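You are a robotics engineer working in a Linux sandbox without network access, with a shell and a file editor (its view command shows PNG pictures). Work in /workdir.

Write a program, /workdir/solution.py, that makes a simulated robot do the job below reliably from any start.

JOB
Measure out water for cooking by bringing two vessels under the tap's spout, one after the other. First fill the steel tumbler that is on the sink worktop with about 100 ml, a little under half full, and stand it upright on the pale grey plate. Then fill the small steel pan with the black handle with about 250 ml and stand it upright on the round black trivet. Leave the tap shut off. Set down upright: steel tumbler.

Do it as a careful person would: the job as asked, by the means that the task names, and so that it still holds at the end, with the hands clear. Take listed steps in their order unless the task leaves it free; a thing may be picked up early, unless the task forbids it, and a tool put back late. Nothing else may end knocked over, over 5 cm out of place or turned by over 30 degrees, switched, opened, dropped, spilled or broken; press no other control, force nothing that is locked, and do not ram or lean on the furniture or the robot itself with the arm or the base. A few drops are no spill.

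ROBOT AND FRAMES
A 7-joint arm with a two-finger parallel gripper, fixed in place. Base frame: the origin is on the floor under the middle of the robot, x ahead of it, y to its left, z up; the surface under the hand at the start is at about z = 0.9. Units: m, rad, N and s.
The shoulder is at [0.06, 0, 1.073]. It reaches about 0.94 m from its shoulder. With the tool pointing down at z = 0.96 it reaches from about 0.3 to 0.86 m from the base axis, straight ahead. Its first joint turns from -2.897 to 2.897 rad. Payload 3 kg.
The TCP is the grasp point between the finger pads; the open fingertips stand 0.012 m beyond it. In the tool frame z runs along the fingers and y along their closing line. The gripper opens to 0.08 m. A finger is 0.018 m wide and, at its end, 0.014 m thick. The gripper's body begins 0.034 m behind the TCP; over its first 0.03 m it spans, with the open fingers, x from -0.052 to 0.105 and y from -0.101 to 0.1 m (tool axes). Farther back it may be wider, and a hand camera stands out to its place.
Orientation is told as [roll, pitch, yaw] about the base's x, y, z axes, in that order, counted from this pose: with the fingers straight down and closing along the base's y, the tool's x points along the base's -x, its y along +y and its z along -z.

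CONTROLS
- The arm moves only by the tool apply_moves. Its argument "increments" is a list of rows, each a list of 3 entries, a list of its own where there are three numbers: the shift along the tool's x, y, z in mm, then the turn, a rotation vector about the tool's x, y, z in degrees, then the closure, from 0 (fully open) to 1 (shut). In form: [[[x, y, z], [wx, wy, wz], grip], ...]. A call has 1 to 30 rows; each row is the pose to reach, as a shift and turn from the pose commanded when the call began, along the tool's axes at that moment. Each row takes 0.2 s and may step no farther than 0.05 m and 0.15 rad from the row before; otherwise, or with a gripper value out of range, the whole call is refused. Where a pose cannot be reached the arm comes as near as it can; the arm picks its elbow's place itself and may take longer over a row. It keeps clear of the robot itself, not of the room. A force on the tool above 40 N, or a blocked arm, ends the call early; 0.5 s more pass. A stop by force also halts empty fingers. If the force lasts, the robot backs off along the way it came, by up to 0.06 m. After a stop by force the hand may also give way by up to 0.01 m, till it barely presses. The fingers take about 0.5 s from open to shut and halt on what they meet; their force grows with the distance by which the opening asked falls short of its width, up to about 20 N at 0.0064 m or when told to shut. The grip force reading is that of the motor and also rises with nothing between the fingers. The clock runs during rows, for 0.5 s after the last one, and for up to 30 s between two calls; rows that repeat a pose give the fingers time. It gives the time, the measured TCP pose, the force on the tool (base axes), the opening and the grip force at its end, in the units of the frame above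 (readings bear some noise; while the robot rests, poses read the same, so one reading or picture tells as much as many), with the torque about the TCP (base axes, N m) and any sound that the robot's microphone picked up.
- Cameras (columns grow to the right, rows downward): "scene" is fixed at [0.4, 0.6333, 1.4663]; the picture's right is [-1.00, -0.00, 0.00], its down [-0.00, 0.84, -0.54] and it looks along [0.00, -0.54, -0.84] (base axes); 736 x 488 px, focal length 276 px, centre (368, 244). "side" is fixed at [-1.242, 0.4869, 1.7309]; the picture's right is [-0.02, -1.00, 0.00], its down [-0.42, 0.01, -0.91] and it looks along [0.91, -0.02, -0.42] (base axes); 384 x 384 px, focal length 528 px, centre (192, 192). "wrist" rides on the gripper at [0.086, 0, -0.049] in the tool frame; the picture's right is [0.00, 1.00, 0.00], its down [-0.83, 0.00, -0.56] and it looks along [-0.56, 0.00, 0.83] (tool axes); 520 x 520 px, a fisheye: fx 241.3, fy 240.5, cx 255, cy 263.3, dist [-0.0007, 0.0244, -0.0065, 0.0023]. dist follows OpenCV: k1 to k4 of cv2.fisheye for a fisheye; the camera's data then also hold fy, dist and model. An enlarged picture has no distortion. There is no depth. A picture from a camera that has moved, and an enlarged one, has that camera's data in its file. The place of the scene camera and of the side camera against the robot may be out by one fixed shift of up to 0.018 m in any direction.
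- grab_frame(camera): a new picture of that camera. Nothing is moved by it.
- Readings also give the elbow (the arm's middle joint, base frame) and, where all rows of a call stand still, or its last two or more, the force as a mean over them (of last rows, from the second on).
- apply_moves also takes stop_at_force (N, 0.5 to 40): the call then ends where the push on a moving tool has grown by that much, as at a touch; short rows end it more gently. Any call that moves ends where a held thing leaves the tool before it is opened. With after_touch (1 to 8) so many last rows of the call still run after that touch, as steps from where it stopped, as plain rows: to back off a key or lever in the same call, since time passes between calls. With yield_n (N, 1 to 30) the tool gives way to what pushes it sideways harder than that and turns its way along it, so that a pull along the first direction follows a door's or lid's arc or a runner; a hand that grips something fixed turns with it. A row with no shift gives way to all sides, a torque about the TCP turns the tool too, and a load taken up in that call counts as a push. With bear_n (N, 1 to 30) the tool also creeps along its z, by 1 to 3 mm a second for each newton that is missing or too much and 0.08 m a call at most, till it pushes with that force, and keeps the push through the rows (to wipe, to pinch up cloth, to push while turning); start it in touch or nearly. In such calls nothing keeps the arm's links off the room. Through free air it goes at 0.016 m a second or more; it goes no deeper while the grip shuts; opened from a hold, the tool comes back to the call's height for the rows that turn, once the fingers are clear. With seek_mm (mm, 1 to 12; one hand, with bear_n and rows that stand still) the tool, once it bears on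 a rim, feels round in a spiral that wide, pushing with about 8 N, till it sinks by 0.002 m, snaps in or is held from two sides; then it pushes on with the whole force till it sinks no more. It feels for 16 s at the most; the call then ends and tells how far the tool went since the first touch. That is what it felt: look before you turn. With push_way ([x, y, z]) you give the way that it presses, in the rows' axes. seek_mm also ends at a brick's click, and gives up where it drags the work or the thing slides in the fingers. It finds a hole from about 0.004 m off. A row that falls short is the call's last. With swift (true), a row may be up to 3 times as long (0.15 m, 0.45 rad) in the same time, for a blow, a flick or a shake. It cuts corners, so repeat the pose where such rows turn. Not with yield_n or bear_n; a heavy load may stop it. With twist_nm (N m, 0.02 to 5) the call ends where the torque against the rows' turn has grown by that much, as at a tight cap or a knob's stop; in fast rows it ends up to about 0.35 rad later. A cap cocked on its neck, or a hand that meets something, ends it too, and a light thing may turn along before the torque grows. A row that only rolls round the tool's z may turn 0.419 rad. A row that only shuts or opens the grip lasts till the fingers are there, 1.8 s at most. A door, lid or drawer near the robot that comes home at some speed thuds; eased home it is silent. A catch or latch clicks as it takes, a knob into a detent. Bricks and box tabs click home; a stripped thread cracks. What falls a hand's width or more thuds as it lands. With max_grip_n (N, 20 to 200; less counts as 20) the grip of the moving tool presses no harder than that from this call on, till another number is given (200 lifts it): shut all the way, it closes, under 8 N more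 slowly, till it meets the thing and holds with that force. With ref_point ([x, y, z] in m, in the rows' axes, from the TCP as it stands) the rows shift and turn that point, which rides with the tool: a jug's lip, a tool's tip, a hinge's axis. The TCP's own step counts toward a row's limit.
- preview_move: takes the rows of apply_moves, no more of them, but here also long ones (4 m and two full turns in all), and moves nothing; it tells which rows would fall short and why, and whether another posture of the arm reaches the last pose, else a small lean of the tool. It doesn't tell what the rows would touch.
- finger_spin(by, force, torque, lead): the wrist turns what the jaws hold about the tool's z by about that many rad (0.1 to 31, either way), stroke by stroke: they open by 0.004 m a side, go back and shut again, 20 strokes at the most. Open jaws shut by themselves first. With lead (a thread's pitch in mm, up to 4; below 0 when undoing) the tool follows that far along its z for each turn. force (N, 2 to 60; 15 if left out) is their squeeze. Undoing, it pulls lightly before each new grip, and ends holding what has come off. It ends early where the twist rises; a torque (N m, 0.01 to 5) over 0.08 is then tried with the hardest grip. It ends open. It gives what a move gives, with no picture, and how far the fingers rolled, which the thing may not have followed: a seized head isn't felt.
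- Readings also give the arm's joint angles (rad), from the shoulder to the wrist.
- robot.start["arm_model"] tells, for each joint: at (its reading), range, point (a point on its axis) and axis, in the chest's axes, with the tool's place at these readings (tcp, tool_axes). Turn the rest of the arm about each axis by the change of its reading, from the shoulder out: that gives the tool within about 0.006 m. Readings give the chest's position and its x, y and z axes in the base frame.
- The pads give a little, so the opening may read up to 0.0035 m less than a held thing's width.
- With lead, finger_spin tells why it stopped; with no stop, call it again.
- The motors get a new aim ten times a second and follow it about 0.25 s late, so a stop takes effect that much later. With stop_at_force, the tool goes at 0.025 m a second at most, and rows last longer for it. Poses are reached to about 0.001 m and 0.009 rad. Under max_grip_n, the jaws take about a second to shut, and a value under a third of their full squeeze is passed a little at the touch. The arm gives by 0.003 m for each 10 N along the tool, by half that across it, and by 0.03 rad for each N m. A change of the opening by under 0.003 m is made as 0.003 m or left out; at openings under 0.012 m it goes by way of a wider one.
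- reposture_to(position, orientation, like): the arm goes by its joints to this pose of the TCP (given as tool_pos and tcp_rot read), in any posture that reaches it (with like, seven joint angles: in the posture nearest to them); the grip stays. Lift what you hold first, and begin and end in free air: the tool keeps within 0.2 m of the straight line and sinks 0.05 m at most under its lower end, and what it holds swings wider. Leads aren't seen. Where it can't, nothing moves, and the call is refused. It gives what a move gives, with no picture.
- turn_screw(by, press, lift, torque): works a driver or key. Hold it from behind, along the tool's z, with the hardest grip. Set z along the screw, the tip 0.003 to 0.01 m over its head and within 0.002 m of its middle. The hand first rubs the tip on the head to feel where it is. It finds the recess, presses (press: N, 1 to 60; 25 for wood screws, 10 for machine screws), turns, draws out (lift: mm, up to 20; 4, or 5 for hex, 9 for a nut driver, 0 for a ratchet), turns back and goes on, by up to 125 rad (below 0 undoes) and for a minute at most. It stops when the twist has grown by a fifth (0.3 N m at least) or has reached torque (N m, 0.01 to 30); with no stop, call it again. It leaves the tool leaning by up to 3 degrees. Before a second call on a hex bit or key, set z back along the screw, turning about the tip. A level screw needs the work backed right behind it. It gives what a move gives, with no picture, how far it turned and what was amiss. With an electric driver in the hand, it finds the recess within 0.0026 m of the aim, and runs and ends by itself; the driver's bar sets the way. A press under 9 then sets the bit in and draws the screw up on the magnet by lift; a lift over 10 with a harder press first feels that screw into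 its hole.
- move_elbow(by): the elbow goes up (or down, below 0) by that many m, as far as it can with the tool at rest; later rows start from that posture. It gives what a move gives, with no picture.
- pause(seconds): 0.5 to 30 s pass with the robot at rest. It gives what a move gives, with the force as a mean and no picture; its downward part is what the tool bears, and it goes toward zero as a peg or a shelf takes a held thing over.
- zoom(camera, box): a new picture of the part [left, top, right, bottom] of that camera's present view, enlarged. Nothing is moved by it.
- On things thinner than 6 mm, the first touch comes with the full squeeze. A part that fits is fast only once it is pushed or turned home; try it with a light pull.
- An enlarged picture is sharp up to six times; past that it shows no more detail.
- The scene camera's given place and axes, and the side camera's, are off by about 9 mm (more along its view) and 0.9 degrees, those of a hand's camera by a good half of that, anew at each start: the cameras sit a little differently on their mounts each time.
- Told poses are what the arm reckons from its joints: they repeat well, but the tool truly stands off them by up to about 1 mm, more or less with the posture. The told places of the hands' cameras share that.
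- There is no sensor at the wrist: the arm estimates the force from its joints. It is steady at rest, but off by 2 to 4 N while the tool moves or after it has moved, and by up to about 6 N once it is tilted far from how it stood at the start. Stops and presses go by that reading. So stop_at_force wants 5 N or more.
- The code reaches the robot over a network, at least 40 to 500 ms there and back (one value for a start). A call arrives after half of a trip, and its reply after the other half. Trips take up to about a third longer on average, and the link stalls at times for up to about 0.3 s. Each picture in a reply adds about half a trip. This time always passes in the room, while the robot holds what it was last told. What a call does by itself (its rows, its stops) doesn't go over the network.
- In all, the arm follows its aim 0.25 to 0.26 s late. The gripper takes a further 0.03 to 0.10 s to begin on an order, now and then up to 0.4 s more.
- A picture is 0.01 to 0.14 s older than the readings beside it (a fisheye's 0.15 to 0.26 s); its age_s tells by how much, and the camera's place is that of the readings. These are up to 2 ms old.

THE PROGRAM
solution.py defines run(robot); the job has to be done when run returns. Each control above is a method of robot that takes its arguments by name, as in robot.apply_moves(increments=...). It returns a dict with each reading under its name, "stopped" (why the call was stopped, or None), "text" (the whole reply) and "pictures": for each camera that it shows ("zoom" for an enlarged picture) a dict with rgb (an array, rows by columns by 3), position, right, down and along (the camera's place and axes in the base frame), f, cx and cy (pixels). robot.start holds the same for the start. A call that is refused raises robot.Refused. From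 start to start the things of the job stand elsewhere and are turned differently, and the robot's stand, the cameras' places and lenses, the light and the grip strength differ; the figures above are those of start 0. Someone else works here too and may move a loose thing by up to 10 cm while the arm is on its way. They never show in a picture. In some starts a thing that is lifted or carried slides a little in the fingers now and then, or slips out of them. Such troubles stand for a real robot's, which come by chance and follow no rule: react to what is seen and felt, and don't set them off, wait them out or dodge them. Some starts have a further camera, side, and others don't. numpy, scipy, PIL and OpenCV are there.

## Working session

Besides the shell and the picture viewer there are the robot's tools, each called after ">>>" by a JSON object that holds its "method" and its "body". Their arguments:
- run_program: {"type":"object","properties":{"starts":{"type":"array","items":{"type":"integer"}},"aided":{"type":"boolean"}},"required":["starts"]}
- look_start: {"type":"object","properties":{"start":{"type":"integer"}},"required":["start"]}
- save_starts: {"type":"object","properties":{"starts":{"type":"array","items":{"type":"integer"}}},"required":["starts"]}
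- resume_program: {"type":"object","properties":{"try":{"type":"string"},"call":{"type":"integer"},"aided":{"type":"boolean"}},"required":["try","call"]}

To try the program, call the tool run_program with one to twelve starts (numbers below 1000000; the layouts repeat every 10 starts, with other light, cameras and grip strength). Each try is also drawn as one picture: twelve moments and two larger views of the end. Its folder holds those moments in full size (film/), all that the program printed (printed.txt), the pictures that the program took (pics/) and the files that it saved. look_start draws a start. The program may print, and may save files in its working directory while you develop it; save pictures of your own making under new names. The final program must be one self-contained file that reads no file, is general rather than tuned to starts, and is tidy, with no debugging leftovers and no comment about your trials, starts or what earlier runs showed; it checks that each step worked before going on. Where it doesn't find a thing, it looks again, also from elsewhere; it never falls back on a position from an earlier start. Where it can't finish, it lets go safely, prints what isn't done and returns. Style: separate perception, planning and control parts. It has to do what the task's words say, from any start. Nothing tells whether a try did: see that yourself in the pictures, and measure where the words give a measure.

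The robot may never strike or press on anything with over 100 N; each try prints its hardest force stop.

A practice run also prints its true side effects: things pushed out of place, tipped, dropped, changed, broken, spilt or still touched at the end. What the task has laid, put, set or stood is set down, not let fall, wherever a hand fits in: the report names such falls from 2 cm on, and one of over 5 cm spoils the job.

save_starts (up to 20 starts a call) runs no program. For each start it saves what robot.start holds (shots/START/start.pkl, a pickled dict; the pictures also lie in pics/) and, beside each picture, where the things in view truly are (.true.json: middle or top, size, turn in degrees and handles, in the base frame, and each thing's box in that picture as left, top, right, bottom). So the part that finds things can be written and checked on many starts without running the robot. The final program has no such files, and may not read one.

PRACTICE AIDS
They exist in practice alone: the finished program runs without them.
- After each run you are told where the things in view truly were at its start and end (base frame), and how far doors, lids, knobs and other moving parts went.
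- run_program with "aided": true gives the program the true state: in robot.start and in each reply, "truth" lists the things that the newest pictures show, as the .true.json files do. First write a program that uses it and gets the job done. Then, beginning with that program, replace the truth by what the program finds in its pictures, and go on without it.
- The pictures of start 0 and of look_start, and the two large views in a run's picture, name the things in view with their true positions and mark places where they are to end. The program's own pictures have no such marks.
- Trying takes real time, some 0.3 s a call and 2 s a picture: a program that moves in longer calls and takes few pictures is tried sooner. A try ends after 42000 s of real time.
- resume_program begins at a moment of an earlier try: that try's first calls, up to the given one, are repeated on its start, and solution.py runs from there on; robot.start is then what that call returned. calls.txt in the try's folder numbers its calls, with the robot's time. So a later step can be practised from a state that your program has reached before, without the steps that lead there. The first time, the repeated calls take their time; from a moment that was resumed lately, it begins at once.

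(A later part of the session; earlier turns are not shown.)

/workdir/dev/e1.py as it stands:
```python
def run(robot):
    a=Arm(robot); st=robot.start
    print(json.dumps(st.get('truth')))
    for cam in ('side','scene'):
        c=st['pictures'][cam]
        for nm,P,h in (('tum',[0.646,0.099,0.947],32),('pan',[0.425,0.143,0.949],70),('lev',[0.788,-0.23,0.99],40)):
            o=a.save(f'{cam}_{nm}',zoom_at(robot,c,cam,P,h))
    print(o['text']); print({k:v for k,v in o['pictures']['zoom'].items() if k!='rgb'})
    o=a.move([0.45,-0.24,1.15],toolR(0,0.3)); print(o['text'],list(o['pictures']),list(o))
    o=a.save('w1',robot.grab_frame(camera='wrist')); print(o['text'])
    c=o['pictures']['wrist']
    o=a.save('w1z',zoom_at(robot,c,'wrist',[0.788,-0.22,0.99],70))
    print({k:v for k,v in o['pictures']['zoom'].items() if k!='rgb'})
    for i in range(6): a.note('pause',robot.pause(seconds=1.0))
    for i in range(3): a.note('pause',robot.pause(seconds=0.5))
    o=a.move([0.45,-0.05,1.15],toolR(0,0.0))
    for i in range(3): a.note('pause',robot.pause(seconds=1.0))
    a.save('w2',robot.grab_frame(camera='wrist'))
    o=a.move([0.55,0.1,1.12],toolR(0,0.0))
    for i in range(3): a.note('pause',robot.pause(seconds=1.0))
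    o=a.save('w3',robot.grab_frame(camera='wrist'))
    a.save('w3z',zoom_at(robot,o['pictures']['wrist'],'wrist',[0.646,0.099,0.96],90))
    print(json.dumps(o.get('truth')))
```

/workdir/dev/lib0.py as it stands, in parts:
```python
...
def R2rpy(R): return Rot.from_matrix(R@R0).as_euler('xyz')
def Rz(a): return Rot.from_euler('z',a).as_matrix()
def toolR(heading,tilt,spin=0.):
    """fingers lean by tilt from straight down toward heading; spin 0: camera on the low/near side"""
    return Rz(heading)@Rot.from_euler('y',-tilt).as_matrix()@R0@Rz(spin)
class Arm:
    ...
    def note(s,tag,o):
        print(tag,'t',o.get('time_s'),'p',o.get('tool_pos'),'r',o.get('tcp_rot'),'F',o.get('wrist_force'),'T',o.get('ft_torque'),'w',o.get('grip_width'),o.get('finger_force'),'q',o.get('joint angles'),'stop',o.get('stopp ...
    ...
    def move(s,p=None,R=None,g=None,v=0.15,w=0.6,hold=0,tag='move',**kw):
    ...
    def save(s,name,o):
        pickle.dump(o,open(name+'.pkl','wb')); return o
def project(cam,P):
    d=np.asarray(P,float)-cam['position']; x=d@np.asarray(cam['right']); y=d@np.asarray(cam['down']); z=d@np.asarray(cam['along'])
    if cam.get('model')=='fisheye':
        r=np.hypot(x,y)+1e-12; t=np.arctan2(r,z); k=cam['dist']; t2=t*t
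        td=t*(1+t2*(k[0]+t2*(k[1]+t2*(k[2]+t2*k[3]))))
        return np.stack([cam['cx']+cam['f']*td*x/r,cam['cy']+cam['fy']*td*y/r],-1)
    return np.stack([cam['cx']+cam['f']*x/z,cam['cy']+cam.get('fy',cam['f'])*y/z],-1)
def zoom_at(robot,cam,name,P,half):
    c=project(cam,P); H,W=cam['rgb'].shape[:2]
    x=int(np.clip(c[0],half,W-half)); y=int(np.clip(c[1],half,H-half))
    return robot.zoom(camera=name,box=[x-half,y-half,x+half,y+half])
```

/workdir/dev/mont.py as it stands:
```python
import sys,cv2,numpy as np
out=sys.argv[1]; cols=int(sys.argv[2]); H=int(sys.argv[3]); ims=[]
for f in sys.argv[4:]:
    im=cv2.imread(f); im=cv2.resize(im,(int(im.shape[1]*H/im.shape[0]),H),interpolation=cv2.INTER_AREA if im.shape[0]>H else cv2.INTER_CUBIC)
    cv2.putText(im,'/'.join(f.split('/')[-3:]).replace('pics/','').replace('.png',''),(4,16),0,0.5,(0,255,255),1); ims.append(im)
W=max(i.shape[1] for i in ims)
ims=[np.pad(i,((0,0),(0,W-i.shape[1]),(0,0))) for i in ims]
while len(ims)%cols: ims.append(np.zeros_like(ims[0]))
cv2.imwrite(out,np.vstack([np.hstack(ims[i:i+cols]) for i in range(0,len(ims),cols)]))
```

View /workdir/v/m.png

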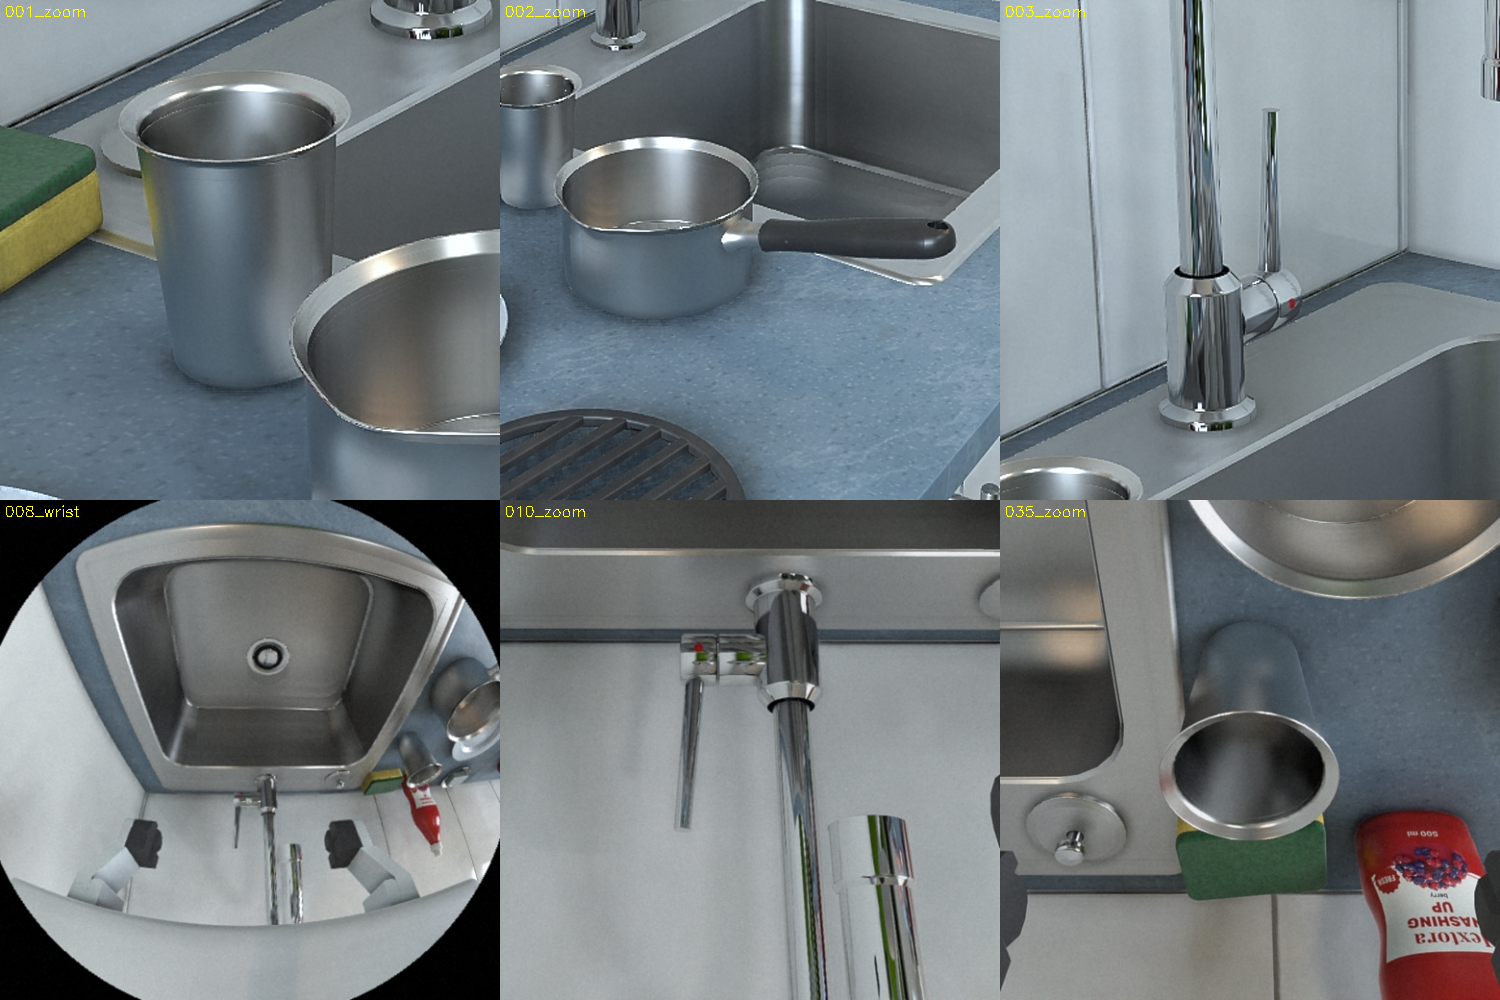

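```bash
cd /workdir/dev && cat > rect.py <<'EOF'
from lib0 import *
def rectify(cam,z,x0,x1,y0,y1,res):
    xs=np.arange(x1,x0,-res); ys=np.arange(y1,y0,-res)
    X,Y=np.meshgrid(xs,ys,indexing='ij'); P=np.stack([X,Y,np.full_like(X,z)],-1)
    uv=project(cam,P).astype(np.float32)
    return cv2.remap(cam['rgb'],uv[...,0],uv[...,1],cv2.INTER_CUBIC)[:,:,::-1].copy()
def grid(im,x1,y1,res,step=0.05):
    for x in np.arange(np.floor(x1/step)*step,x1-im.shape[0]*res,-step):
        r=int(round((x1-x)/res)); cv2.line(im,(0,r),(12,r),(0,255,255),1); cv2.putText(im,f'{x:.2f}',(14,r+4),0,0.4,(0,255,255),1)
        for y in np.arange(np.floor(y1/step)*step,y1-im.shape[1]*res,-step):
            c=int(round((y1-y)/res)); cv2.drawMarker(im,(c,r),(0,255,255),cv2.MARKER_CROSS,5)
    for y in np.arange(np.floor(y1/step)*step,y1-im.shape[1]*res,-step):
        c=int(round((y1-y)/res)); cv2.putText(im,f'{y:.2f}',(c-15,14),0,0.4,(0,255,255),1)
    return im
if __name__=='__main__':
    d=pickle.load(open('../shots/1/start.pkl','rb'))
    im=rectify(d['pictures']['wrist'],0.902,0.15,0.9,-0.6,0.5,0.0008)
    cv2.imwrite('../v/m.png',grid(im,0.9,0.5,0.0008))
EOF
python3 rect.py
```

```text
(no output)
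```

View /workdir/v/m.png

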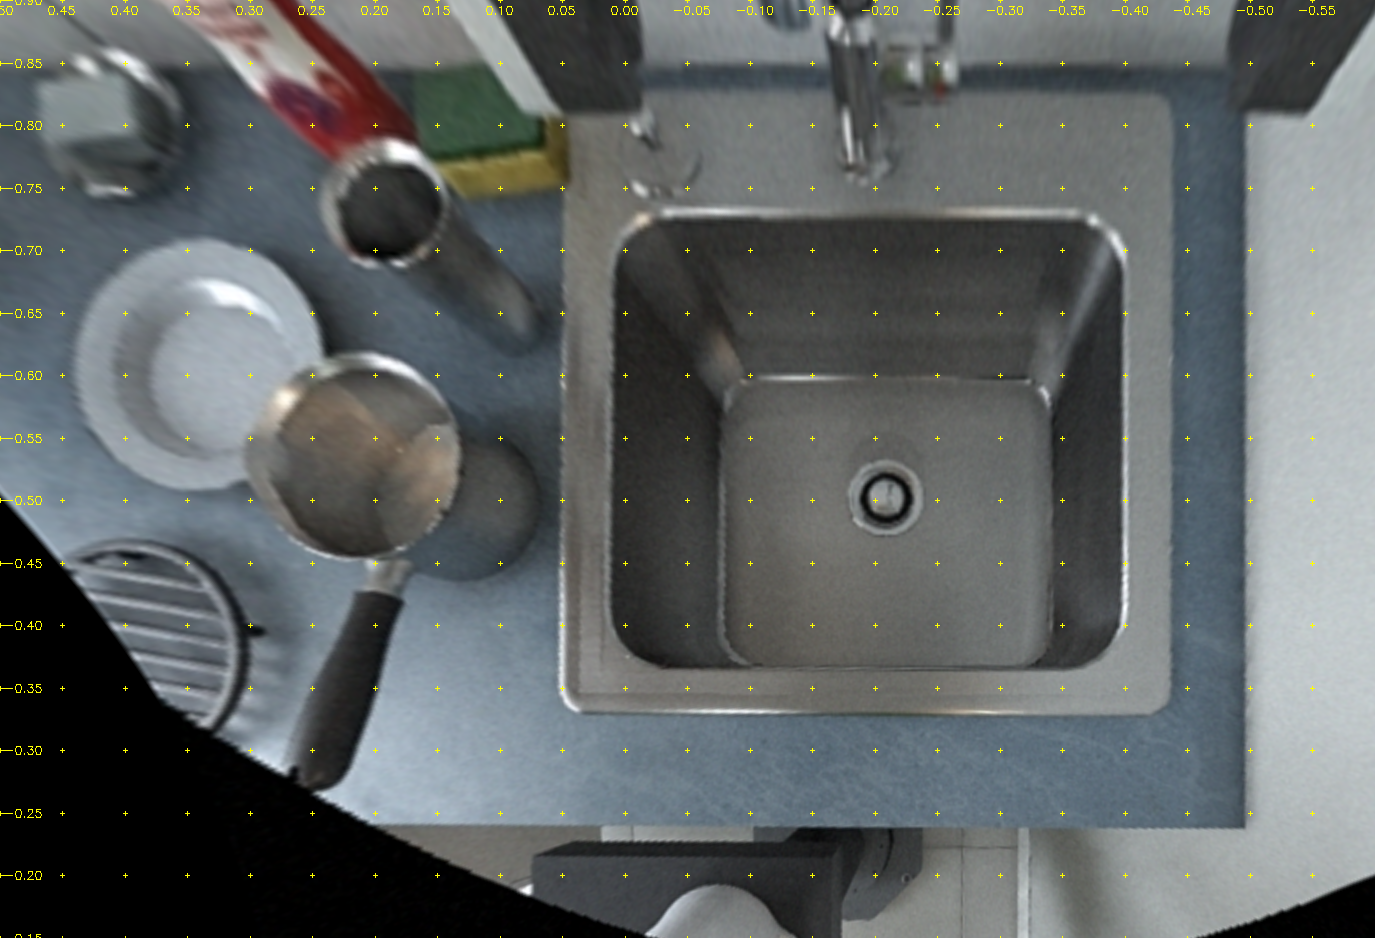

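```bash
cd /workdir/dev && cat > kin0.py <<'EOF'
def rodrigues(a,t):
    K=np.array([[0,-a[2],a[1]],[a[2],0,-a[0]],[-a[1],a[0],0]]); return np.eye(3)+np.sin(t)*K+(1-np.cos(t))*K@K
class Kin:
    def __init__(s,start):
        m=start['arm_model']; c=np.array(start['chest position'])
        s.q0=np.array(m['at']); s.lim=np.array(m['range']); s.pt=np.array(m['point'])+c
        s.ax=np.array(m['axis']); s.ax/=np.linalg.norm(s.ax,axis=1)[:,None]
        s.tcp=np.array(m['tcp'])+c; s.Rt=Rot.from_matrix(np.array(m['tool_axes']).T).as_matrix()
    def fk(s,q):
        R=np.eye(3); t=np.zeros(3); P=[];A=[]
        for i in range(7):
            P.append(R@s.pt[i]+t); A.append(R@s.ax[i])
            Ri=rodrigues(s.ax[i],q[i]-s.q0[i]); t=t+R@(s.pt[i]-Ri@s.pt[i]); R=R@Ri
        return R@s.tcp+t,R@s.Rt,np.array(P),np.array(A)
    def ik(s,p,R,q,margin=0.03,it=100):
        q=np.array(q,float)
        for k in range(it):
            p1,R1,P,A=s.fk(q); e=np.r_[p-p1,0.3*Rot.from_matrix(R@R1.T).as_rotvec()]
            if np.linalg.norm(e)<2e-4: break
            J=np.vstack([np.cross(A,p1-P).T,0.3*A.T]); free=np.ones(7)
            for _ in range(3):
                Jf=J*free; dq=Jf.T@np.linalg.solve(Jf@Jf.T+3e-4*np.eye(6),e)
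                bad=((q<=s.lim[:,0]+margin+1e-9)&(dq<0))|((q>=s.lim[:,1]-margin-1e-9)&(dq>0))
                if not bad.any(): break
                free[bad]=0
            q=np.clip(q+dq*min(1,0.4/np.abs(dq).max()),s.lim[:,0]+margin,s.lim[:,1]-margin)
        return q,np.linalg.norm(e)
EOF
cat > k1.py <<'EOF'
from lib0 import *
exec(open('kin0.py').read())
np.set_printoptions(precision=3,suppress=True,linewidth=200)
d=pickle.load(open('../shots/1/start.pkl','rb')); K=Kin(d)
for q in ([-0.463,-0.463,-0.126,2.409,0.129,0.948,-0.648],[-0.281,-0.201,0.452,2.142,0.094,1.182,0.129],[0,0,0,0,0,0,0]):
    p,R,P,A=K.fk(q); print(p,R2rpy(R))
print(P,A)
TAPS={'1':(0.788,-0.189,0),'3':(0.788,-0.239,0),'5':(0.838,-0.238,45),'4':(0.838,-0.188,45),'8':(0.888,-0.188,45),'6':(0.888,-0.238,45)}
for k,(u,v,y) in TAPS.items():
    Rr=Rz(np.radians(y))
    for hd in (0,15,30):
      for tilt in (45,60,75,90):
        out=[]
        for spin in (0,np.pi):
            p=Rr@np.array([u,v-0.065,1.035]); R=toolR(np.radians(y+hd),np.radians(tilt),spin)
            q,e=K.ik(p,R,[np.arctan2(p[1],p[0]),0.3,0,1.5,0,0.6,-spin])
            out.append(f'{e:.3f} {q}')
        print(k,hd,tilt,*out)
EOF
python3 k1.py
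```

```text
[ 0.449 -0.24   1.15 ] [-0.001 -0.296  0.003]
[0.549 0.1   1.121] [-0.    -0.    -0.002]
[-0.028 -0.     1.98 ] [ 3.142  0.    -3.142]
[[ 0.06  -0.     1.073]
 [ 0.06  -0.     1.073]
 [ 0.06  -0.     1.389]
 [ 0.142 -0.     1.389]
 [ 0.06  -0.     1.773]
 [ 0.06  -0.     1.773]
 [-0.028 -0.     1.88 ]] [[ 0.  0.  1.]
 [ 0.  1.  0.]
 [-0. -0.  1.]
 [ 0.  1. -0.]
 [-0.  0.  1.]
 [ 0.  1. -0.]
 [-0. -0.  1.]]
1 0 45 0.000 [-0.668  0.517  0.401  1.761  0.465  0.177 -0.819] 0.000 [-0.906  0.584  0.637  1.783 -0.005  0.145 -3.618]
1 0 60 0.000 [-1.101  0.754  0.969  1.842  0.434 -0.192 -1.079] 0.000 [-1.098  0.744  0.852  1.863 -0.183 -0.194 -3.617]
1 0 75 0.000 [-1.233  1.029  1.09   1.881 -0.179 -0.458 -0.784] 0.000 [-1.162  0.944  0.932  1.855 -0.4   -0.479 -3.606]
1 0 90 0.000 [-1.339  1.542  1.418  1.866 -0.277 -0.546 -1.27 ] 0.022 [-1.249  1.284  1.098  1.719 -0.765 -0.546 -3.618]
1 15 45 0.000 [-0.76   0.546  0.474  1.681  0.622  0.396 -1.197] 0.000 [-1.266  0.88   1.085  1.693 -0.49   0.366 -3.618]
1 15 60 0.000 [-1.114  0.715  0.947  1.736  0.875  0.167 -1.635] 0.000 [-1.37   1.086  1.197  1.763 -0.673  0.118 -3.618]
1 15 75 0.000 [-1.387  1.206  1.402  1.814  0.562 -0.094 -1.786] 0.000 [-1.416  1.365  1.294  1.754 -0.928 -0.048 -3.618]
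1 15 90 0.000 [-1.445  1.664  1.525  1.854 -0.22  -0.151 -1.452] 0.008 [-1.416  1.698  1.425  1.698 -1.235 -0.13  -3.618]
1 30 45 0.000 [-0.791  0.595  0.469  1.565  0.639  0.656 -1.42 ] 0.000 [-1.372  1.536  1.655  1.513 -1.21   0.935 -3.618]
1 30 60 0.000 [-1.001  0.664  0.716  1.624  0.923  0.568 -1.753] 0.014 [-1.436  1.698  1.68   1.626 -1.281  0.718 -3.618]
1 30 75 0.000 [-1.226  0.848  1.01   1.649  1.082  0.518 -2.059] 0.040 [-1.478  1.698  1.573  1.725 -1.23   0.374 -3.618]
1 30 90 0.000 [-1.401  1.202  1.312  1.667  0.988  0.447 -2.252] 0.070 [-1.468  1.698  1.481  1.78  -1.212  0.038 -3.618]
3 0 45 0.000 [-0.731  0.573  0.405  1.666  0.464  0.246 -0.878] 0.000 [-1.02   0.675  0.715  1.685 -0.115  0.213 -3.618]
3 0 60 0.000 [-1.128  0.787  0.952  1.745  0.515 -0.096 -1.206] 0.000 [-1.189  0.838  0.908  1.768 -0.294 -0.107 -3.618]
3 0 75 0.000 [-1.321  1.147  1.208  1.807 -0.059 -0.348 -1.037] 0.000 [-1.255  1.051  1.003  1.759 -0.52  -0.368 -3.61 ]
3 0 90 0.000 [-1.324  1.407  1.219  1.71  -0.68  -0.491 -0.705] 0.000 [-1.273  1.316  1.1    1.663 -0.791 -0.545 -3.616]
3 15 45 0.000 [-0.808  0.609  0.462  1.575  0.58   0.474 -1.211] 0.000 [-1.326  1.028  1.177  1.569 -0.641  0.491 -3.618]
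3 15 60 0.000 [-1.102  0.735  0.858  1.642  0.831  0.275 -1.61 ] 0.000 [-1.426  1.257  1.307  1.64  -0.839  0.279 -3.618]
3 15 75 0.000 [-1.381  1.136  1.322  1.699  0.705  0.06  -1.875] 0.000 [-1.467  1.625  1.486  1.631 -1.17   0.203 -3.618]
3 15 90 0.000 [-1.469  1.65   1.558  1.762 -0.008 -0.032 -1.643] 0.027 [-1.444  1.698  1.45   1.657 -1.223 -0.08  -3.618]
3 30 45 0.000 [-0.834  0.672  0.461  1.438  0.583  0.74  -1.417] 0.015 [-1.347  1.698  1.828  1.428 -1.398  1.102 -3.618]
3 30 60 0.000 [-1.019  0.731  0.682  1.507  0.836  0.653 -1.71 ] 0.034 [-1.447  1.698  1.703  1.567 -1.285  0.758 -3.618]
3 30 75 0.000 [-1.21   0.88   0.935  1.537  0.998  0.617 -1.985] 0.060 [-1.494  1.698  1.598  1.67  -1.221  0.422 -3.618]
3 30 90 0.000 [-1.376  1.17   1.22   1.549  0.952  0.576 -2.172] 0.089 [-1.494  1.698  1.507  1.735 -1.194  0.091 -3.618]
5 0 45 0.000 [ 0.235  0.712  0.305  1.437  0.277  0.286 -0.63 ] 0.000 [ 0.113  0.742  0.451  1.445  0.036  0.273 -3.618]
5 0 60 0.000 [-0.043  0.833  0.717  1.537  0.319 -0.067 -0.901] 0.000 [-0.104  0.871  0.73   1.547 -0.163 -0.073 -3.618]
5 0 75 0.000 [-0.249  1.118  1.021  1.567 -0.156 -0.337 -0.794] 0.000 [-0.209  1.077  0.898  1.54  -0.4   -0.345 -3.618]
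5 0 90 0.000 [-0.304  1.444  1.219  1.479 -0.584 -0.472 -0.762] 0.000 [-0.244  1.347  1.052  1.422 -0.711 -0.522 -3.611]
5 15 45 0.000 [ 0.132  0.758  0.421  1.347  0.41   0.481 -1.002] 0.000 [-0.263  1.039  1.032  1.336 -0.544  0.508 -3.618]
5 15 60 0.000 [-0.129  0.868  0.813  1.452  0.56   0.221 -1.342] 0.000 [-0.389  1.238  1.212  1.43  -0.749  0.263 -3.618]
5 15 75 0.000 [-0.378  1.227  1.274  1.522  0.344  0.004 -1.545] 0.000 [-0.444  1.576  1.443  1.422 -1.094  0.151 -3.618]
5 15 90 0.000 [-0.444  1.698  1.567  1.534 -0.308 -0.044 -1.389] 0.026 [-0.427  1.698  1.467  1.44  -1.199 -0.092 -3.618]
5 30 45 0.000 [ 0.094  0.835  0.457  1.188  0.444  0.743 -1.243] 0.016 [-0.323  1.698  1.877  1.202 -1.467  1.099 -3.618]
5 30 60 0.000 [-0.087  0.883  0.705  1.301  0.655  0.586 -1.532] 0.031 [-0.437  1.698  1.728  1.361 -1.316  0.745 -3.618]
5 30 75 0.000 [-0.284  1.061  1.027  1.353  0.742  0.486 -1.809] 0.056 [-0.492  1.698  1.615  1.476 -1.231  0.405 -3.618]
5 30 90 0.000 [-0.428  1.41   1.386  1.382  0.546  0.411 -1.951] 0.085 [-0.497  1.698  1.524  1.546 -1.187  0.079 -3.618]
4 0 45 0.000 [ 0.306  0.659  0.281  1.53   0.251  0.224 -0.546] 0.000 [ 0.253  0.669  0.341  1.534  0.148  0.217 -3.618]
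4 0 60 0.000 [ 0.023  0.783  0.681  1.622  0.255 -0.144 -0.767] 0.000 [ 0.005  0.791  0.651  1.631 -0.051 -0.146 -3.617]
4 0 75 0.000 [-0.143  1.015  0.893  1.635 -0.183 -0.434 -0.62 ] 0.000 [-0.11   0.985  0.815  1.625 -0.277 -0.44  -3.616]
4 0 90 0.000 [-0.297  1.511  1.364  1.603 -0.301 -0.546 -1.162] 0.017 [-0.195  1.299  1.023  1.47  -0.648 -0.546 -3.618]
4 15 45 0.000 [ 0.182  0.698  0.423  1.455  0.422  0.401 -0.963] 0.000 [-0.18   0.904  0.908  1.457 -0.383  0.395 -3.618]
4 15 60 0.000 [-0.117  0.841  0.862  1.549  0.554  0.118 -1.312] 0.000 [-0.318  1.086  1.083  1.546 -0.574  0.121 -3.618]
4 15 75 0.000 [-0.362  1.237  1.295  1.621  0.218 -0.115 -1.425] 0.000 [-0.384  1.353  1.236  1.538 -0.845 -0.065 -3.618]
4 15 90 0.000 [-0.413  1.679  1.508  1.599 -0.496 -0.158 -1.181] 0.007 [-0.388  1.698  1.445  1.467 -1.203 -0.143 -3.618]
4 30 45 0.000 [ 0.13   0.758  0.465  1.327  0.479  0.648 -1.231] 0.000 [-0.337  1.539  1.658  1.263 -1.236  0.943 -3.618]
4 30 60 0.000 [-0.076  0.829  0.747  1.422  0.701  0.484 -1.55 ] 0.012 [-0.416  1.698  1.707  1.404 -1.308  0.71  -3.618]
4 30 75 0.000 [-0.303  1.062  1.118  1.47   0.746  0.356 -1.838] 0.037 [-0.466  1.698  1.592  1.516 -1.234  0.361 -3.618]
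4 30 90 0.000 [-0.439  1.485  1.476  1.512  0.434  0.26  -1.924] 0.067 [-0.463  1.698  1.501  1.578 -1.198  0.028 -3.618]
8 0 45 0.000 [ 0.393  0.829  0.213  1.23   0.184  0.343 -0.46 ] 0.000 [ 0.392  0.829  0.213  1.229  0.184  0.343 -3.601]
8 0 60 0.000 [ 0.203  0.891  0.521  1.349  0.227 -0.029 -0.686] 0.000 [ 0.157  0.91   0.552  1.356 -0.023 -0.034 -3.618]
8 0 75 0.000 [ 0.004  1.115  0.843  1.36  -0.172 -0.32  -0.626] 0.000 [ 0.022  1.102  0.783  1.349 -0.282 -0.322 -3.618]
8 0 90 0.000 [-0.036  1.389  1.026  1.213 -0.617 -0.492 -0.506] 0.000 [-0.028  1.379  1.003  1.206 -0.628 -0.497 -3.613]
8 15 45 0.000 [ 0.286  0.878  0.357  1.138  0.316  0.513 -0.847] 0.000 [-0.017  1.059  0.883  1.13  -0.436  0.531 -3.618]
8 15 60 0.000 [ 0.061  0.95   0.726  1.279  0.421  0.212 -1.154] 0.000 [-0.169  1.224  1.108  1.255 -0.648  0.251 -3.618]
8 15 75 0.000 [-0.179  1.266  1.211  1.349  0.168 -0.015 -1.346] 0.000 [-0.238  1.537  1.385  1.246 -1.013  0.109 -3.618]
8 15 90 0.000 [-0.239  1.698  1.588  1.349 -0.308 -0.063 -1.39 ] 0.024 [-0.228  1.698  1.479  1.256 -1.178 -0.102 -3.618]
8 30 45 0.000 [ 0.244  0.975  0.422  0.945  0.359  0.776 -1.107] 0.017 [-0.117  1.698  1.935  1.011 -1.541  1.093 -3.618]
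8 30 60 0.000 [ 0.067  0.993  0.689  1.117  0.533  0.558 -1.391] 0.028 [-0.247  1.698  1.754  1.19  -1.346  0.733 -3.618]
8 30 75 0.000 [-0.126  1.167  1.054  1.192  0.573  0.42  -1.674] 0.051 [-0.311  1.698  1.629  1.317 -1.24   0.388 -3.618]
8 30 90 0.000 [-0.252  1.538  1.483  1.229  0.264  0.342 -1.786] 0.081 [-0.321  1.698  1.535  1.394 -1.182  0.065 -3.618]
6 0 45 0.000 [ 0.33   0.896  0.234  1.108  0.205  0.416 -0.535] 0.000 [ 0.278  0.907  0.314  1.111  0.092  0.41  -3.618]
6 0 60 0.000 [ 0.14   0.948  0.559  1.249  0.247  0.05  -0.776] 0.000 [ 0.053  0.997  0.652  1.254 -0.148  0.045 -3.618]
6 0 75 0.000 [-0.08   1.204  0.969  1.277 -0.147 -0.224 -0.794] 0.000 [-0.07   1.204  0.894  1.246 -0.429 -0.219 -3.618]
6 0 90 0.000 [-0.113  1.546  1.23   1.095 -0.856 -0.332 -0.507] 0.000 [-0.104  1.541  1.208  1.073 -0.905 -0.334 -3.578]
6 15 45 0.000 [ 0.245  0.962  0.361  0.981  0.304  0.613 -0.882] 0.000 [-0.083  1.239  1.116  0.95  -0.699  0.686 -3.618]
6 15 60 0.000 [ 0.047  0.999  0.693  1.154  0.427  0.319 -1.186] 0.000 [-0.221  1.422  1.346  1.104 -0.923  0.434 -3.618]
6 15 75 0.000 [-0.181  1.267  1.18   1.234  0.269  0.106 -1.439] 0.010 [-0.263  1.698  1.604  1.159 -1.241  0.283 -3.618]
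6 15 90 0.000 [-0.253  1.698  1.618  1.25  -0.222  0.054 -1.484] 0.041 [-0.269  1.698  1.502  1.234 -1.179 -0.051 -3.618]
6 30 45 0.000 [ 0.245  1.14   0.412  0.631  0.316  0.947 -1.102] 0.038 [-0.159  1.698  1.94   1.003 -1.548  1.096 -3.618]
6 30 60 0.000 [ 0.071  1.077  0.653  0.932  0.494  0.687 -1.374] 0.047 [-0.275  1.698  1.774  1.158 -1.356  0.761 -3.618]
6 30 75 0.000 [-0.094  1.193  0.971  1.03   0.577  0.56  -1.649] 0.069 [-0.339  1.698  1.651  1.283 -1.24   0.43  -3.618]
6 30 90 0.000 [-0.218  1.475  1.379  1.061  0.399  0.5   -1.821] 0.098 [-0.356  1.698  1.558  1.365 -1.174  0.115 -3.618]
```

```bash
cd /workdir/dev && cat > e2.py <<'EOF'
def tr(o,name):
    for t in o.get('truth') or []:
        if t['name']==name: return t
def run(robot):
    a=Arm(robot); st=robot.start; K=Kin(st)
    R=toolR(np.radians(20),np.radians(58))
    piv=np.array([0.788,-0.254,0.952]); L=0.086
    h=lambda d: piv+L*np.array([-np.sin(np.radians(d)),0,np.cos(np.radians(d))])
    a.move([0.45,-0.32,1.2],toolR(np.radians(20),np.radians(30)),g=0.5)
    a.move(h(0)-0.07*R[:,2],R)
    o=a.save('w0',robot.grab_frame(camera='wrist'))
    a.move(h(0),R,v=0.05,stop_at_force=10)
    o=a.save('w1',robot.grab_frame(camera='wrist'))
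    a.move(g=1.0,tag='grip'); a.note('pause',robot.pause(seconds=0.5))
    c=st['pictures']['side']
    for d in (2,4,6,8,12,20,0):
        a.move(h(d),v=0.02,tag=f'lever {d}'); o=robot.pause(seconds=0.5); a.note('pause',o); print(o['text'].split('\n')[-1])
        o=a.save(f's{d}',zoom_at(robot,c,'side',[0.65,-0.19,1.0],70)); print(tr(o,'tap lever'),tr(o,'tap spout'),[t['name'] for t in o.get('truth',[])])
        if d in (6,20): a.save(f'w{d}',robot.grab_frame(camera='wrist'))
    a.move(h(-2),v=0.02,tag='shut')
    o=a.save(f'send',zoom_at(robot,c,'side',[0.65,-0.19,1.0],70)); print(tr(o,'tap lever'))
    a.move(g=0.5); a.move(a.p-0.07*R[:,2])
EOF
cat lib0.py kin0.py e2.py > ../solution.py
```

```text
(no output)
```

>>> {"method": "run_program", "body": {"starts": [1], "aided": true}}

```text
start 1: the program ran to its end; ended at 43 s after 34 calls; force stops 0; side effects: none; picture: runs/004_start1/film.png
truly, at the start (base frame, m): steel tumbler middle [0.646, 0.099, 0.947], turned -148.0 degrees; side plate middle [0.6, 0.33, 0.911], turned -90.0 degrees; milk pan middle [0.425, 0.143, 0.949], turned 180.0 degrees; trivet middle [0.375, 0.385, 0.909], turned -99.0 degrees; tap spout middle [0.71, -0.189, 1.172], turned to 0.0 degrees (shut 0.0, open 60.0); tap lever middle [0.788, -0.248, 0.972], turned to 0.0 degrees (shut 0.0, open 40.0)
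truly, at the end (base frame, m): steel tumbler middle [0.646, 0.099, 0.947], turned -148.0 degrees; side plate middle [0.6, 0.33, 0.911], turned -90.0 degrees; milk pan middle [0.425, 0.143, 0.949], turned 180.0 degrees; trivet middle [0.375, 0.385, 0.909], turned -99.0 degrees; tap lever middle [0.788, -0.248, 0.972], turned to 1.1 degrees (shut 0.0, open 40.0); tap spout middle [0.711, -0.18, 1.172], turned to -6.5 degrees (shut 0.0, open 60.0); plug middle [0.782, -0.02, 0.916], turned -90.0 degrees; sponge middle [0.785, 0.1, 0.918]
truly, parts that move: tap spout turns from 0 (shut) to 60 (open) degrees: 0 at the start, -6.5 to 0 on the way, -6.5 at the end; tap lever turns from 0 (shut) to 40 (open) degrees: 0 at the start, 0 to 16.7 on the way, 1.1 at the end
 t 31.9 p [0.7628, -0.2548, 1.0344] r [-0.047, -1.026, 0.386] F [12.9, 0.5, 0.2] T [-0.92, -0.91, -0.48] w 0.0118 29.4 q [-0.222, 0.452, -0.229, 1.749, 1.553, 0.693, -1.936] stop None
chest axes: [[1.0, 0.0, -0.0003], [0.0, 1.0, 0.0001], [0.0003, -0.0001, 1.0]]
{'name': 'tap lever', 'centre': [0.782, -0.248, 0.971], 'handles': [[0.764, -0.254, 1.034]], 'moves': 'turns', 'axis': [0.0, -1.0, 0.0], 'pivot': [0.788, -0.235, 0.952], 'now': 16.7, 'shut_open': [0.0, 40.0]} {'name': 'tap spout', 'centre': [0.711, -0.18, 1.172], 'handles': [[0.599, -0.167, 1.136]], 'moves': 'turns', 'axis': [0.0, 0.0, 1.0], 'pivot': [0.788, -0.189, 0.992], 'now': -6.5, 'shut_open': [0.0, 60.0]} ['steel tumbler', 'side plate', 'milk pan', 'trivet', 'tap lever', 'tap spout', 'plug', 'sponge']
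lever 0 t 35.5 p [0.784, -0.2543, 1.0378] r [0.038, -1.002, 0.323] F [-14.1, 6.3, -0.1] T [0.06, 0.08, -0.25] w 0.0118 30.3 q [-0.218, 0.513, -0.237, 1.653, 1.473, 0.723, -1.803] stop None
pause t 36.9 p [0.7841, -0.2543, 1.0378] r [0.037, -1.002, 0.323] F [-13.8, 5.8, 0.2] T [0.04, 0.08, -0.25] w 0.0118 30.5 q [-0.218, 0.513, -0.236, 1.651, 1.475, 0.721, -1.805] stop None
chest axes: [[1.0, 0.0, 0.0004], [0.0, 1.0, 0.0], [-0.0004, 0.0, 1.0]]
{'name': 'tap lever', 'centre': [0.787, -0.248, 0.972], 'handles': [[0.784, -0.254, 1.037]], 'moves': 'turns', 'axis': [0.0, -1.0, 0.0], 'pivot': [0.788, -0.235, 0.952], 'now': 2.6, 'shut_open': [0.0, 40.0]} {'name': 'tap spout', 'centre': [0.711, -0.18, 1.172], 'handles': [[0.599, -0.167, 1.136]], 'moves': 'turns', 'axis': [0.0, 0.0, 1.0], 'pivot': [0.788, -0.189, 0.992], 'now': -6.5, 'shut_open': [0.0, 60.0]} ['steel tumbler', 'side plate', 'milk pan', 'trivet', 'tap lever', 'tap spout', 'plug', 'sponge']
shut t 38.6 p [0.7866, -0.2543, 1.038] r [0.037, -1.004, 0.321] F [-14.7, 6.2, -0.1] T [0.11, 0.08, -0.17] w 0.012 29.6 q [-0.216, 0.518, -0.236, 1.642, 1.473, 0.719, -1.799] stop None
{'name': 'tap lever', 'centre': [0.788, -0.248, 0.972], 'handles': [[0.786, -0.254, 1.037]], 'moves': 'turns', 'axis': [0.0, -1.0, 0.0], 'pivot': [0.788, -0.235, 0.952], 'now': 1.1, 'shut_open': [0.0, 40.0]}
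move t 41.0 p [0.7866, -0.2542, 1.038] r [0.043, -1.004, 0.318] F [-1.5, 5.9, -2.7] T [-0.26, -0.48, -0.44] w 0.0396 0.1 q [-0.218, 0.518, -0.236, 1.644, 1.475, 0.723, -1.799] stop None
move t 42.5 p [0.735, -0.2733, 1.0754] r [0.005, -1.016, 0.347] F [-1.0, 5.8, -2.2] T [-0.53, -0.49, -0.37] w 0.0396 0.0 q [-0.244, 0.356, -0.264, 1.796, 1.44, 0.757, -1.836] stop None
```

```bash
cd /workdir/runs/004_start1; grep -v "^chest" printed.txt | sed -E "s/'centre.*'now': ([-0-9.]+).*'now': ([-0-9.]+).*/lever \1 spout \2/" | cut -c1-220; ls pics | grep png; python3 /workdir/dev/mont.py /workdir/v/m.png 4 420 $(ls pics/*.png | tail -n +4)
```

```text
move t 1.9 p [0.45, -0.3202, 1.1999] r [0.003, -0.527, 0.349] F [-0.9, 3.4, -1.0] T [-0.55, -0.41, 0.01] w 0.0401 0.0 q [-0.394, -0.339, -0.389, 2.175, 0.396, 1.08, -1.281] stop None
move t 5.0 p [0.7326, -0.2738, 1.0757] r [0.007, -1.013, 0.344] F [-0.7, 4.1, -3.1] T [-0.33, -0.51, -0.3] w 0.0401 0.1 q [-0.23, 0.351, -0.283, 1.803, 1.44, 0.761, -1.833] stop None
move t 9.3 p [0.788, -0.2531, 1.0387] r [0.009, -1.011, 0.342] F [-1.7, 5.0, -2.7] T [-0.4, -0.5, -0.3] w 0.0401 0.1 q [-0.209, 0.517, -0.237, 1.646, 1.492, 0.709, -1.824] stop None
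grip t 11.2 p [0.7877, -0.2542, 1.0381] r [0.032, -1.011, 0.321] F [-0.8, 2.8, -2.1] T [0.05, -0.33, -0.43] w 0.012 29.9 q [-0.213, 0.518, -0.237, 1.644, 1.491, 0.716, -1.813] stop None
pause t 12.6 p [0.7876, -0.2542, 1.0381] r [0.037, -1.012, 0.316] F [-1.7, 2.7, -2.1] T [0.22, -0.16, -0.37] w 0.012 30.5 q [-0.215, 0.518, -0.237, 1.644, 1.492, 0.717, -1.812] stop None
lever 2 t 13.7 p [0.7865, -0.2543, 1.038] r [0.033, -1.019, 0.318] F [4.0, 1.9, -1.9] T [0.14, -0.51, -0.55] w 0.012 30.0 q [-0.216, 0.515, -0.234, 1.651, 1.506, 0.714, -1.826] stop None
pause t 15.1 p [0.7864, -0.2543, 1.038] r [0.033, -1.019, 0.316] F [3.7, 1.9, -2.1] T [0.17, -0.48, -0.53] w 0.012 29.6 q [-0.216, 0.515, -0.234, 1.651, 1.506, 0.714, -1.826] stop None
{'name': 'tap lever', lever 1.0 spout -6.5
lever 4 t 16.9 p [0.7842, -0.2544, 1.0381] r [0.035, -1.021, 0.316] F [6.9, 1.9, -3.0] T [0.16, -0.57, -0.5] w 0.0118 29.8 q [-0.218, 0.508, -0.234, 1.662, 1.511, 0.716, -1.833] stop None
pause t 18.2 p [0.7841, -0.2544, 1.0381] r [0.035, -1.021, 0.316] F [6.3, 2.1, -2.8] T [0.18, -0.58, -0.51] w 0.0118 29.8 q [-0.218, 0.508, -0.234, 1.662, 1.511, 0.716, -1.833] stop None
{'name': 'tap lever', lever 2.5 spout -6.5
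lever 6 t 19.9 p [0.7808, -0.2545, 1.0379] r [0.031, -1.021, 0.318] F [7.7, 1.0, -2.9] T [0.13, -0.6, -0.43] w 0.0118 30.3 q [-0.22, 0.499, -0.234, 1.674, 1.515, 0.714, -1.841] stop None
pause t 21.4 p [0.7806, -0.2545, 1.0379] r [0.03, -1.021, 0.319] F [7.3, 1.2, -2.9] T [0.16, -0.57, -0.4] w 0.0115 30.0 q [-0.218, 0.499, -0.234, 1.674, 1.515, 0.714, -1.843] stop None
{'name': 'tap lever', lever 4.6 spout -6.5
lever 8 t 23.6 p [0.7779, -0.2543, 1.0376] r [0.026, -1.021, 0.321] F [8.2, 1.2, -2.6] T [0.15, -0.35, -0.43] w 0.0115 29.7 q [-0.22, 0.492, -0.234, 1.684, 1.517, 0.712, -1.848] stop None
pause t 25.0 p [0.7778, -0.2543, 1.0376] r [0.026, -1.021, 0.323] F [7.6, 1.2, -2.6] T [0.15, -0.36, -0.42] w 0.0115 29.8 q [-0.22, 0.492, -0.234, 1.686, 1.517, 0.712, -1.85] stop None
{'name': 'tap lever', lever 6.4 spout -6.5
lever 12 t 26.9 p [0.7731, -0.2544, 1.037] r [0.0, -1.021, 0.347] F [9.5, 0.8, -0.2] T [-0.38, -0.47, -0.38] w 0.0115 30.2 q [-0.22, 0.478, -0.232, 1.705, 1.525, 0.707, -1.876] stop None
pause t 28.4 p [0.773, -0.2544, 1.037] r [0.0, -1.021, 0.349] F [9.1, 0.9, -0.3] T [-0.4, -0.48, -0.39] w 0.0115 30.0 q [-0.22, 0.478, -0.232, 1.705, 1.525, 0.707, -1.876] stop None
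{'name': 'tap lever', lever 9.8 spout -6.5
lever 20 t 30.4 p [0.7629, -0.2548, 1.0344] r [-0.047, -1.026, 0.386] F [13.5, 0.4, 0.0] T [-0.94, -0.91, -0.47] w 0.0118 29.9 q [-0.222, 0.452, -0.229, 1.749, 1.553, 0.693, -1.936] stop None
pause t 31.9 p [0.7628, -0.2548, 1.0344] r [-0.047, -1.026, 0.386] F [12.9, 0.5, 0.2] T [-0.92, -0.91, -0.48] w 0.0118 29.4 q [-0.222, 0.452, -0.229, 1.749, 1.553, 0.693, -1.936] stop None
{'name': 'tap lever', lever 16.7 spout -6.5
lever 0 t 35.5 p [0.784, -0.2543, 1.0378] r [0.038, -1.002, 0.323] F [-14.1, 6.3, -0.1] T [0.06, 0.08, -0.25] w 0.0118 30.3 q [-0.218, 0.513, -0.237, 1.653, 1.473, 0.723, -1.803] stop None
pause t 36.9 p [0.7841, -0.2543, 1.0378] r [0.037, -1.002, 0.323] F [-13.8, 5.8, 0.2] T [0.04, 0.08, -0.25] w 0.0118 30.5 q [-0.218, 0.513, -0.236, 1.651, 1.475, 0.721, -1.805] stop None
{'name': 'tap lever', lever 2.6 spout -6.5
shut t 38.6 p [0.7866, -0.2543, 1.038] r [0.037, -1.004, 0.321] F [-14.7, 6.2, -0.1] T [0.11, 0.08, -0.17] w 0.012 29.6 q [-0.216, 0.518, -0.236, 1.642, 1.473, 0.719, -1.799] stop None
{'name': 'tap lever', 'centre': [0.788, -0.248, 0.972], 'handles': [[0.786, -0.254, 1.037]], 'moves': 'turns', 'axis': [0.0, -1.0, 0.0], 'pivot': [0.788, -0.235, 0.952], 'now': 1.1, 'shut_open': [0.0, 40.0]}
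move t 41.0 p [0.7866, -0.2542, 1.038] r [0.043, -1.004, 0.318] F [-1.5, 5.9, -2.7] T [-0.26, -0.48, -0.44] w 0.0396 0.1 q [-0.218, 0.518, -0.236, 1.644, 1.475, 0.723, -1.799] stop None
move t 42.5 p [0.735, -0.2733, 1.0754] r [0.005, -1.016, 0.347] F [-1.0, 5.8, -2.2] T [-0.53, -0.49, -0.37] w 0.0396 0.0 q [-0.244, 0.356, -0.264, 1.796, 1.44, 0.757, -1.836] stop None
000_scene.png
000_side.png
000_wrist.png
004_wrist.png
006_wrist.png
012_zoom.png
016_zoom.png
019_zoom.png
020_wrist.png
024_zoom.png
028_zoom.png
031_zoom.png
032_wrist.png
036_zoom.png
038_zoom.png
```

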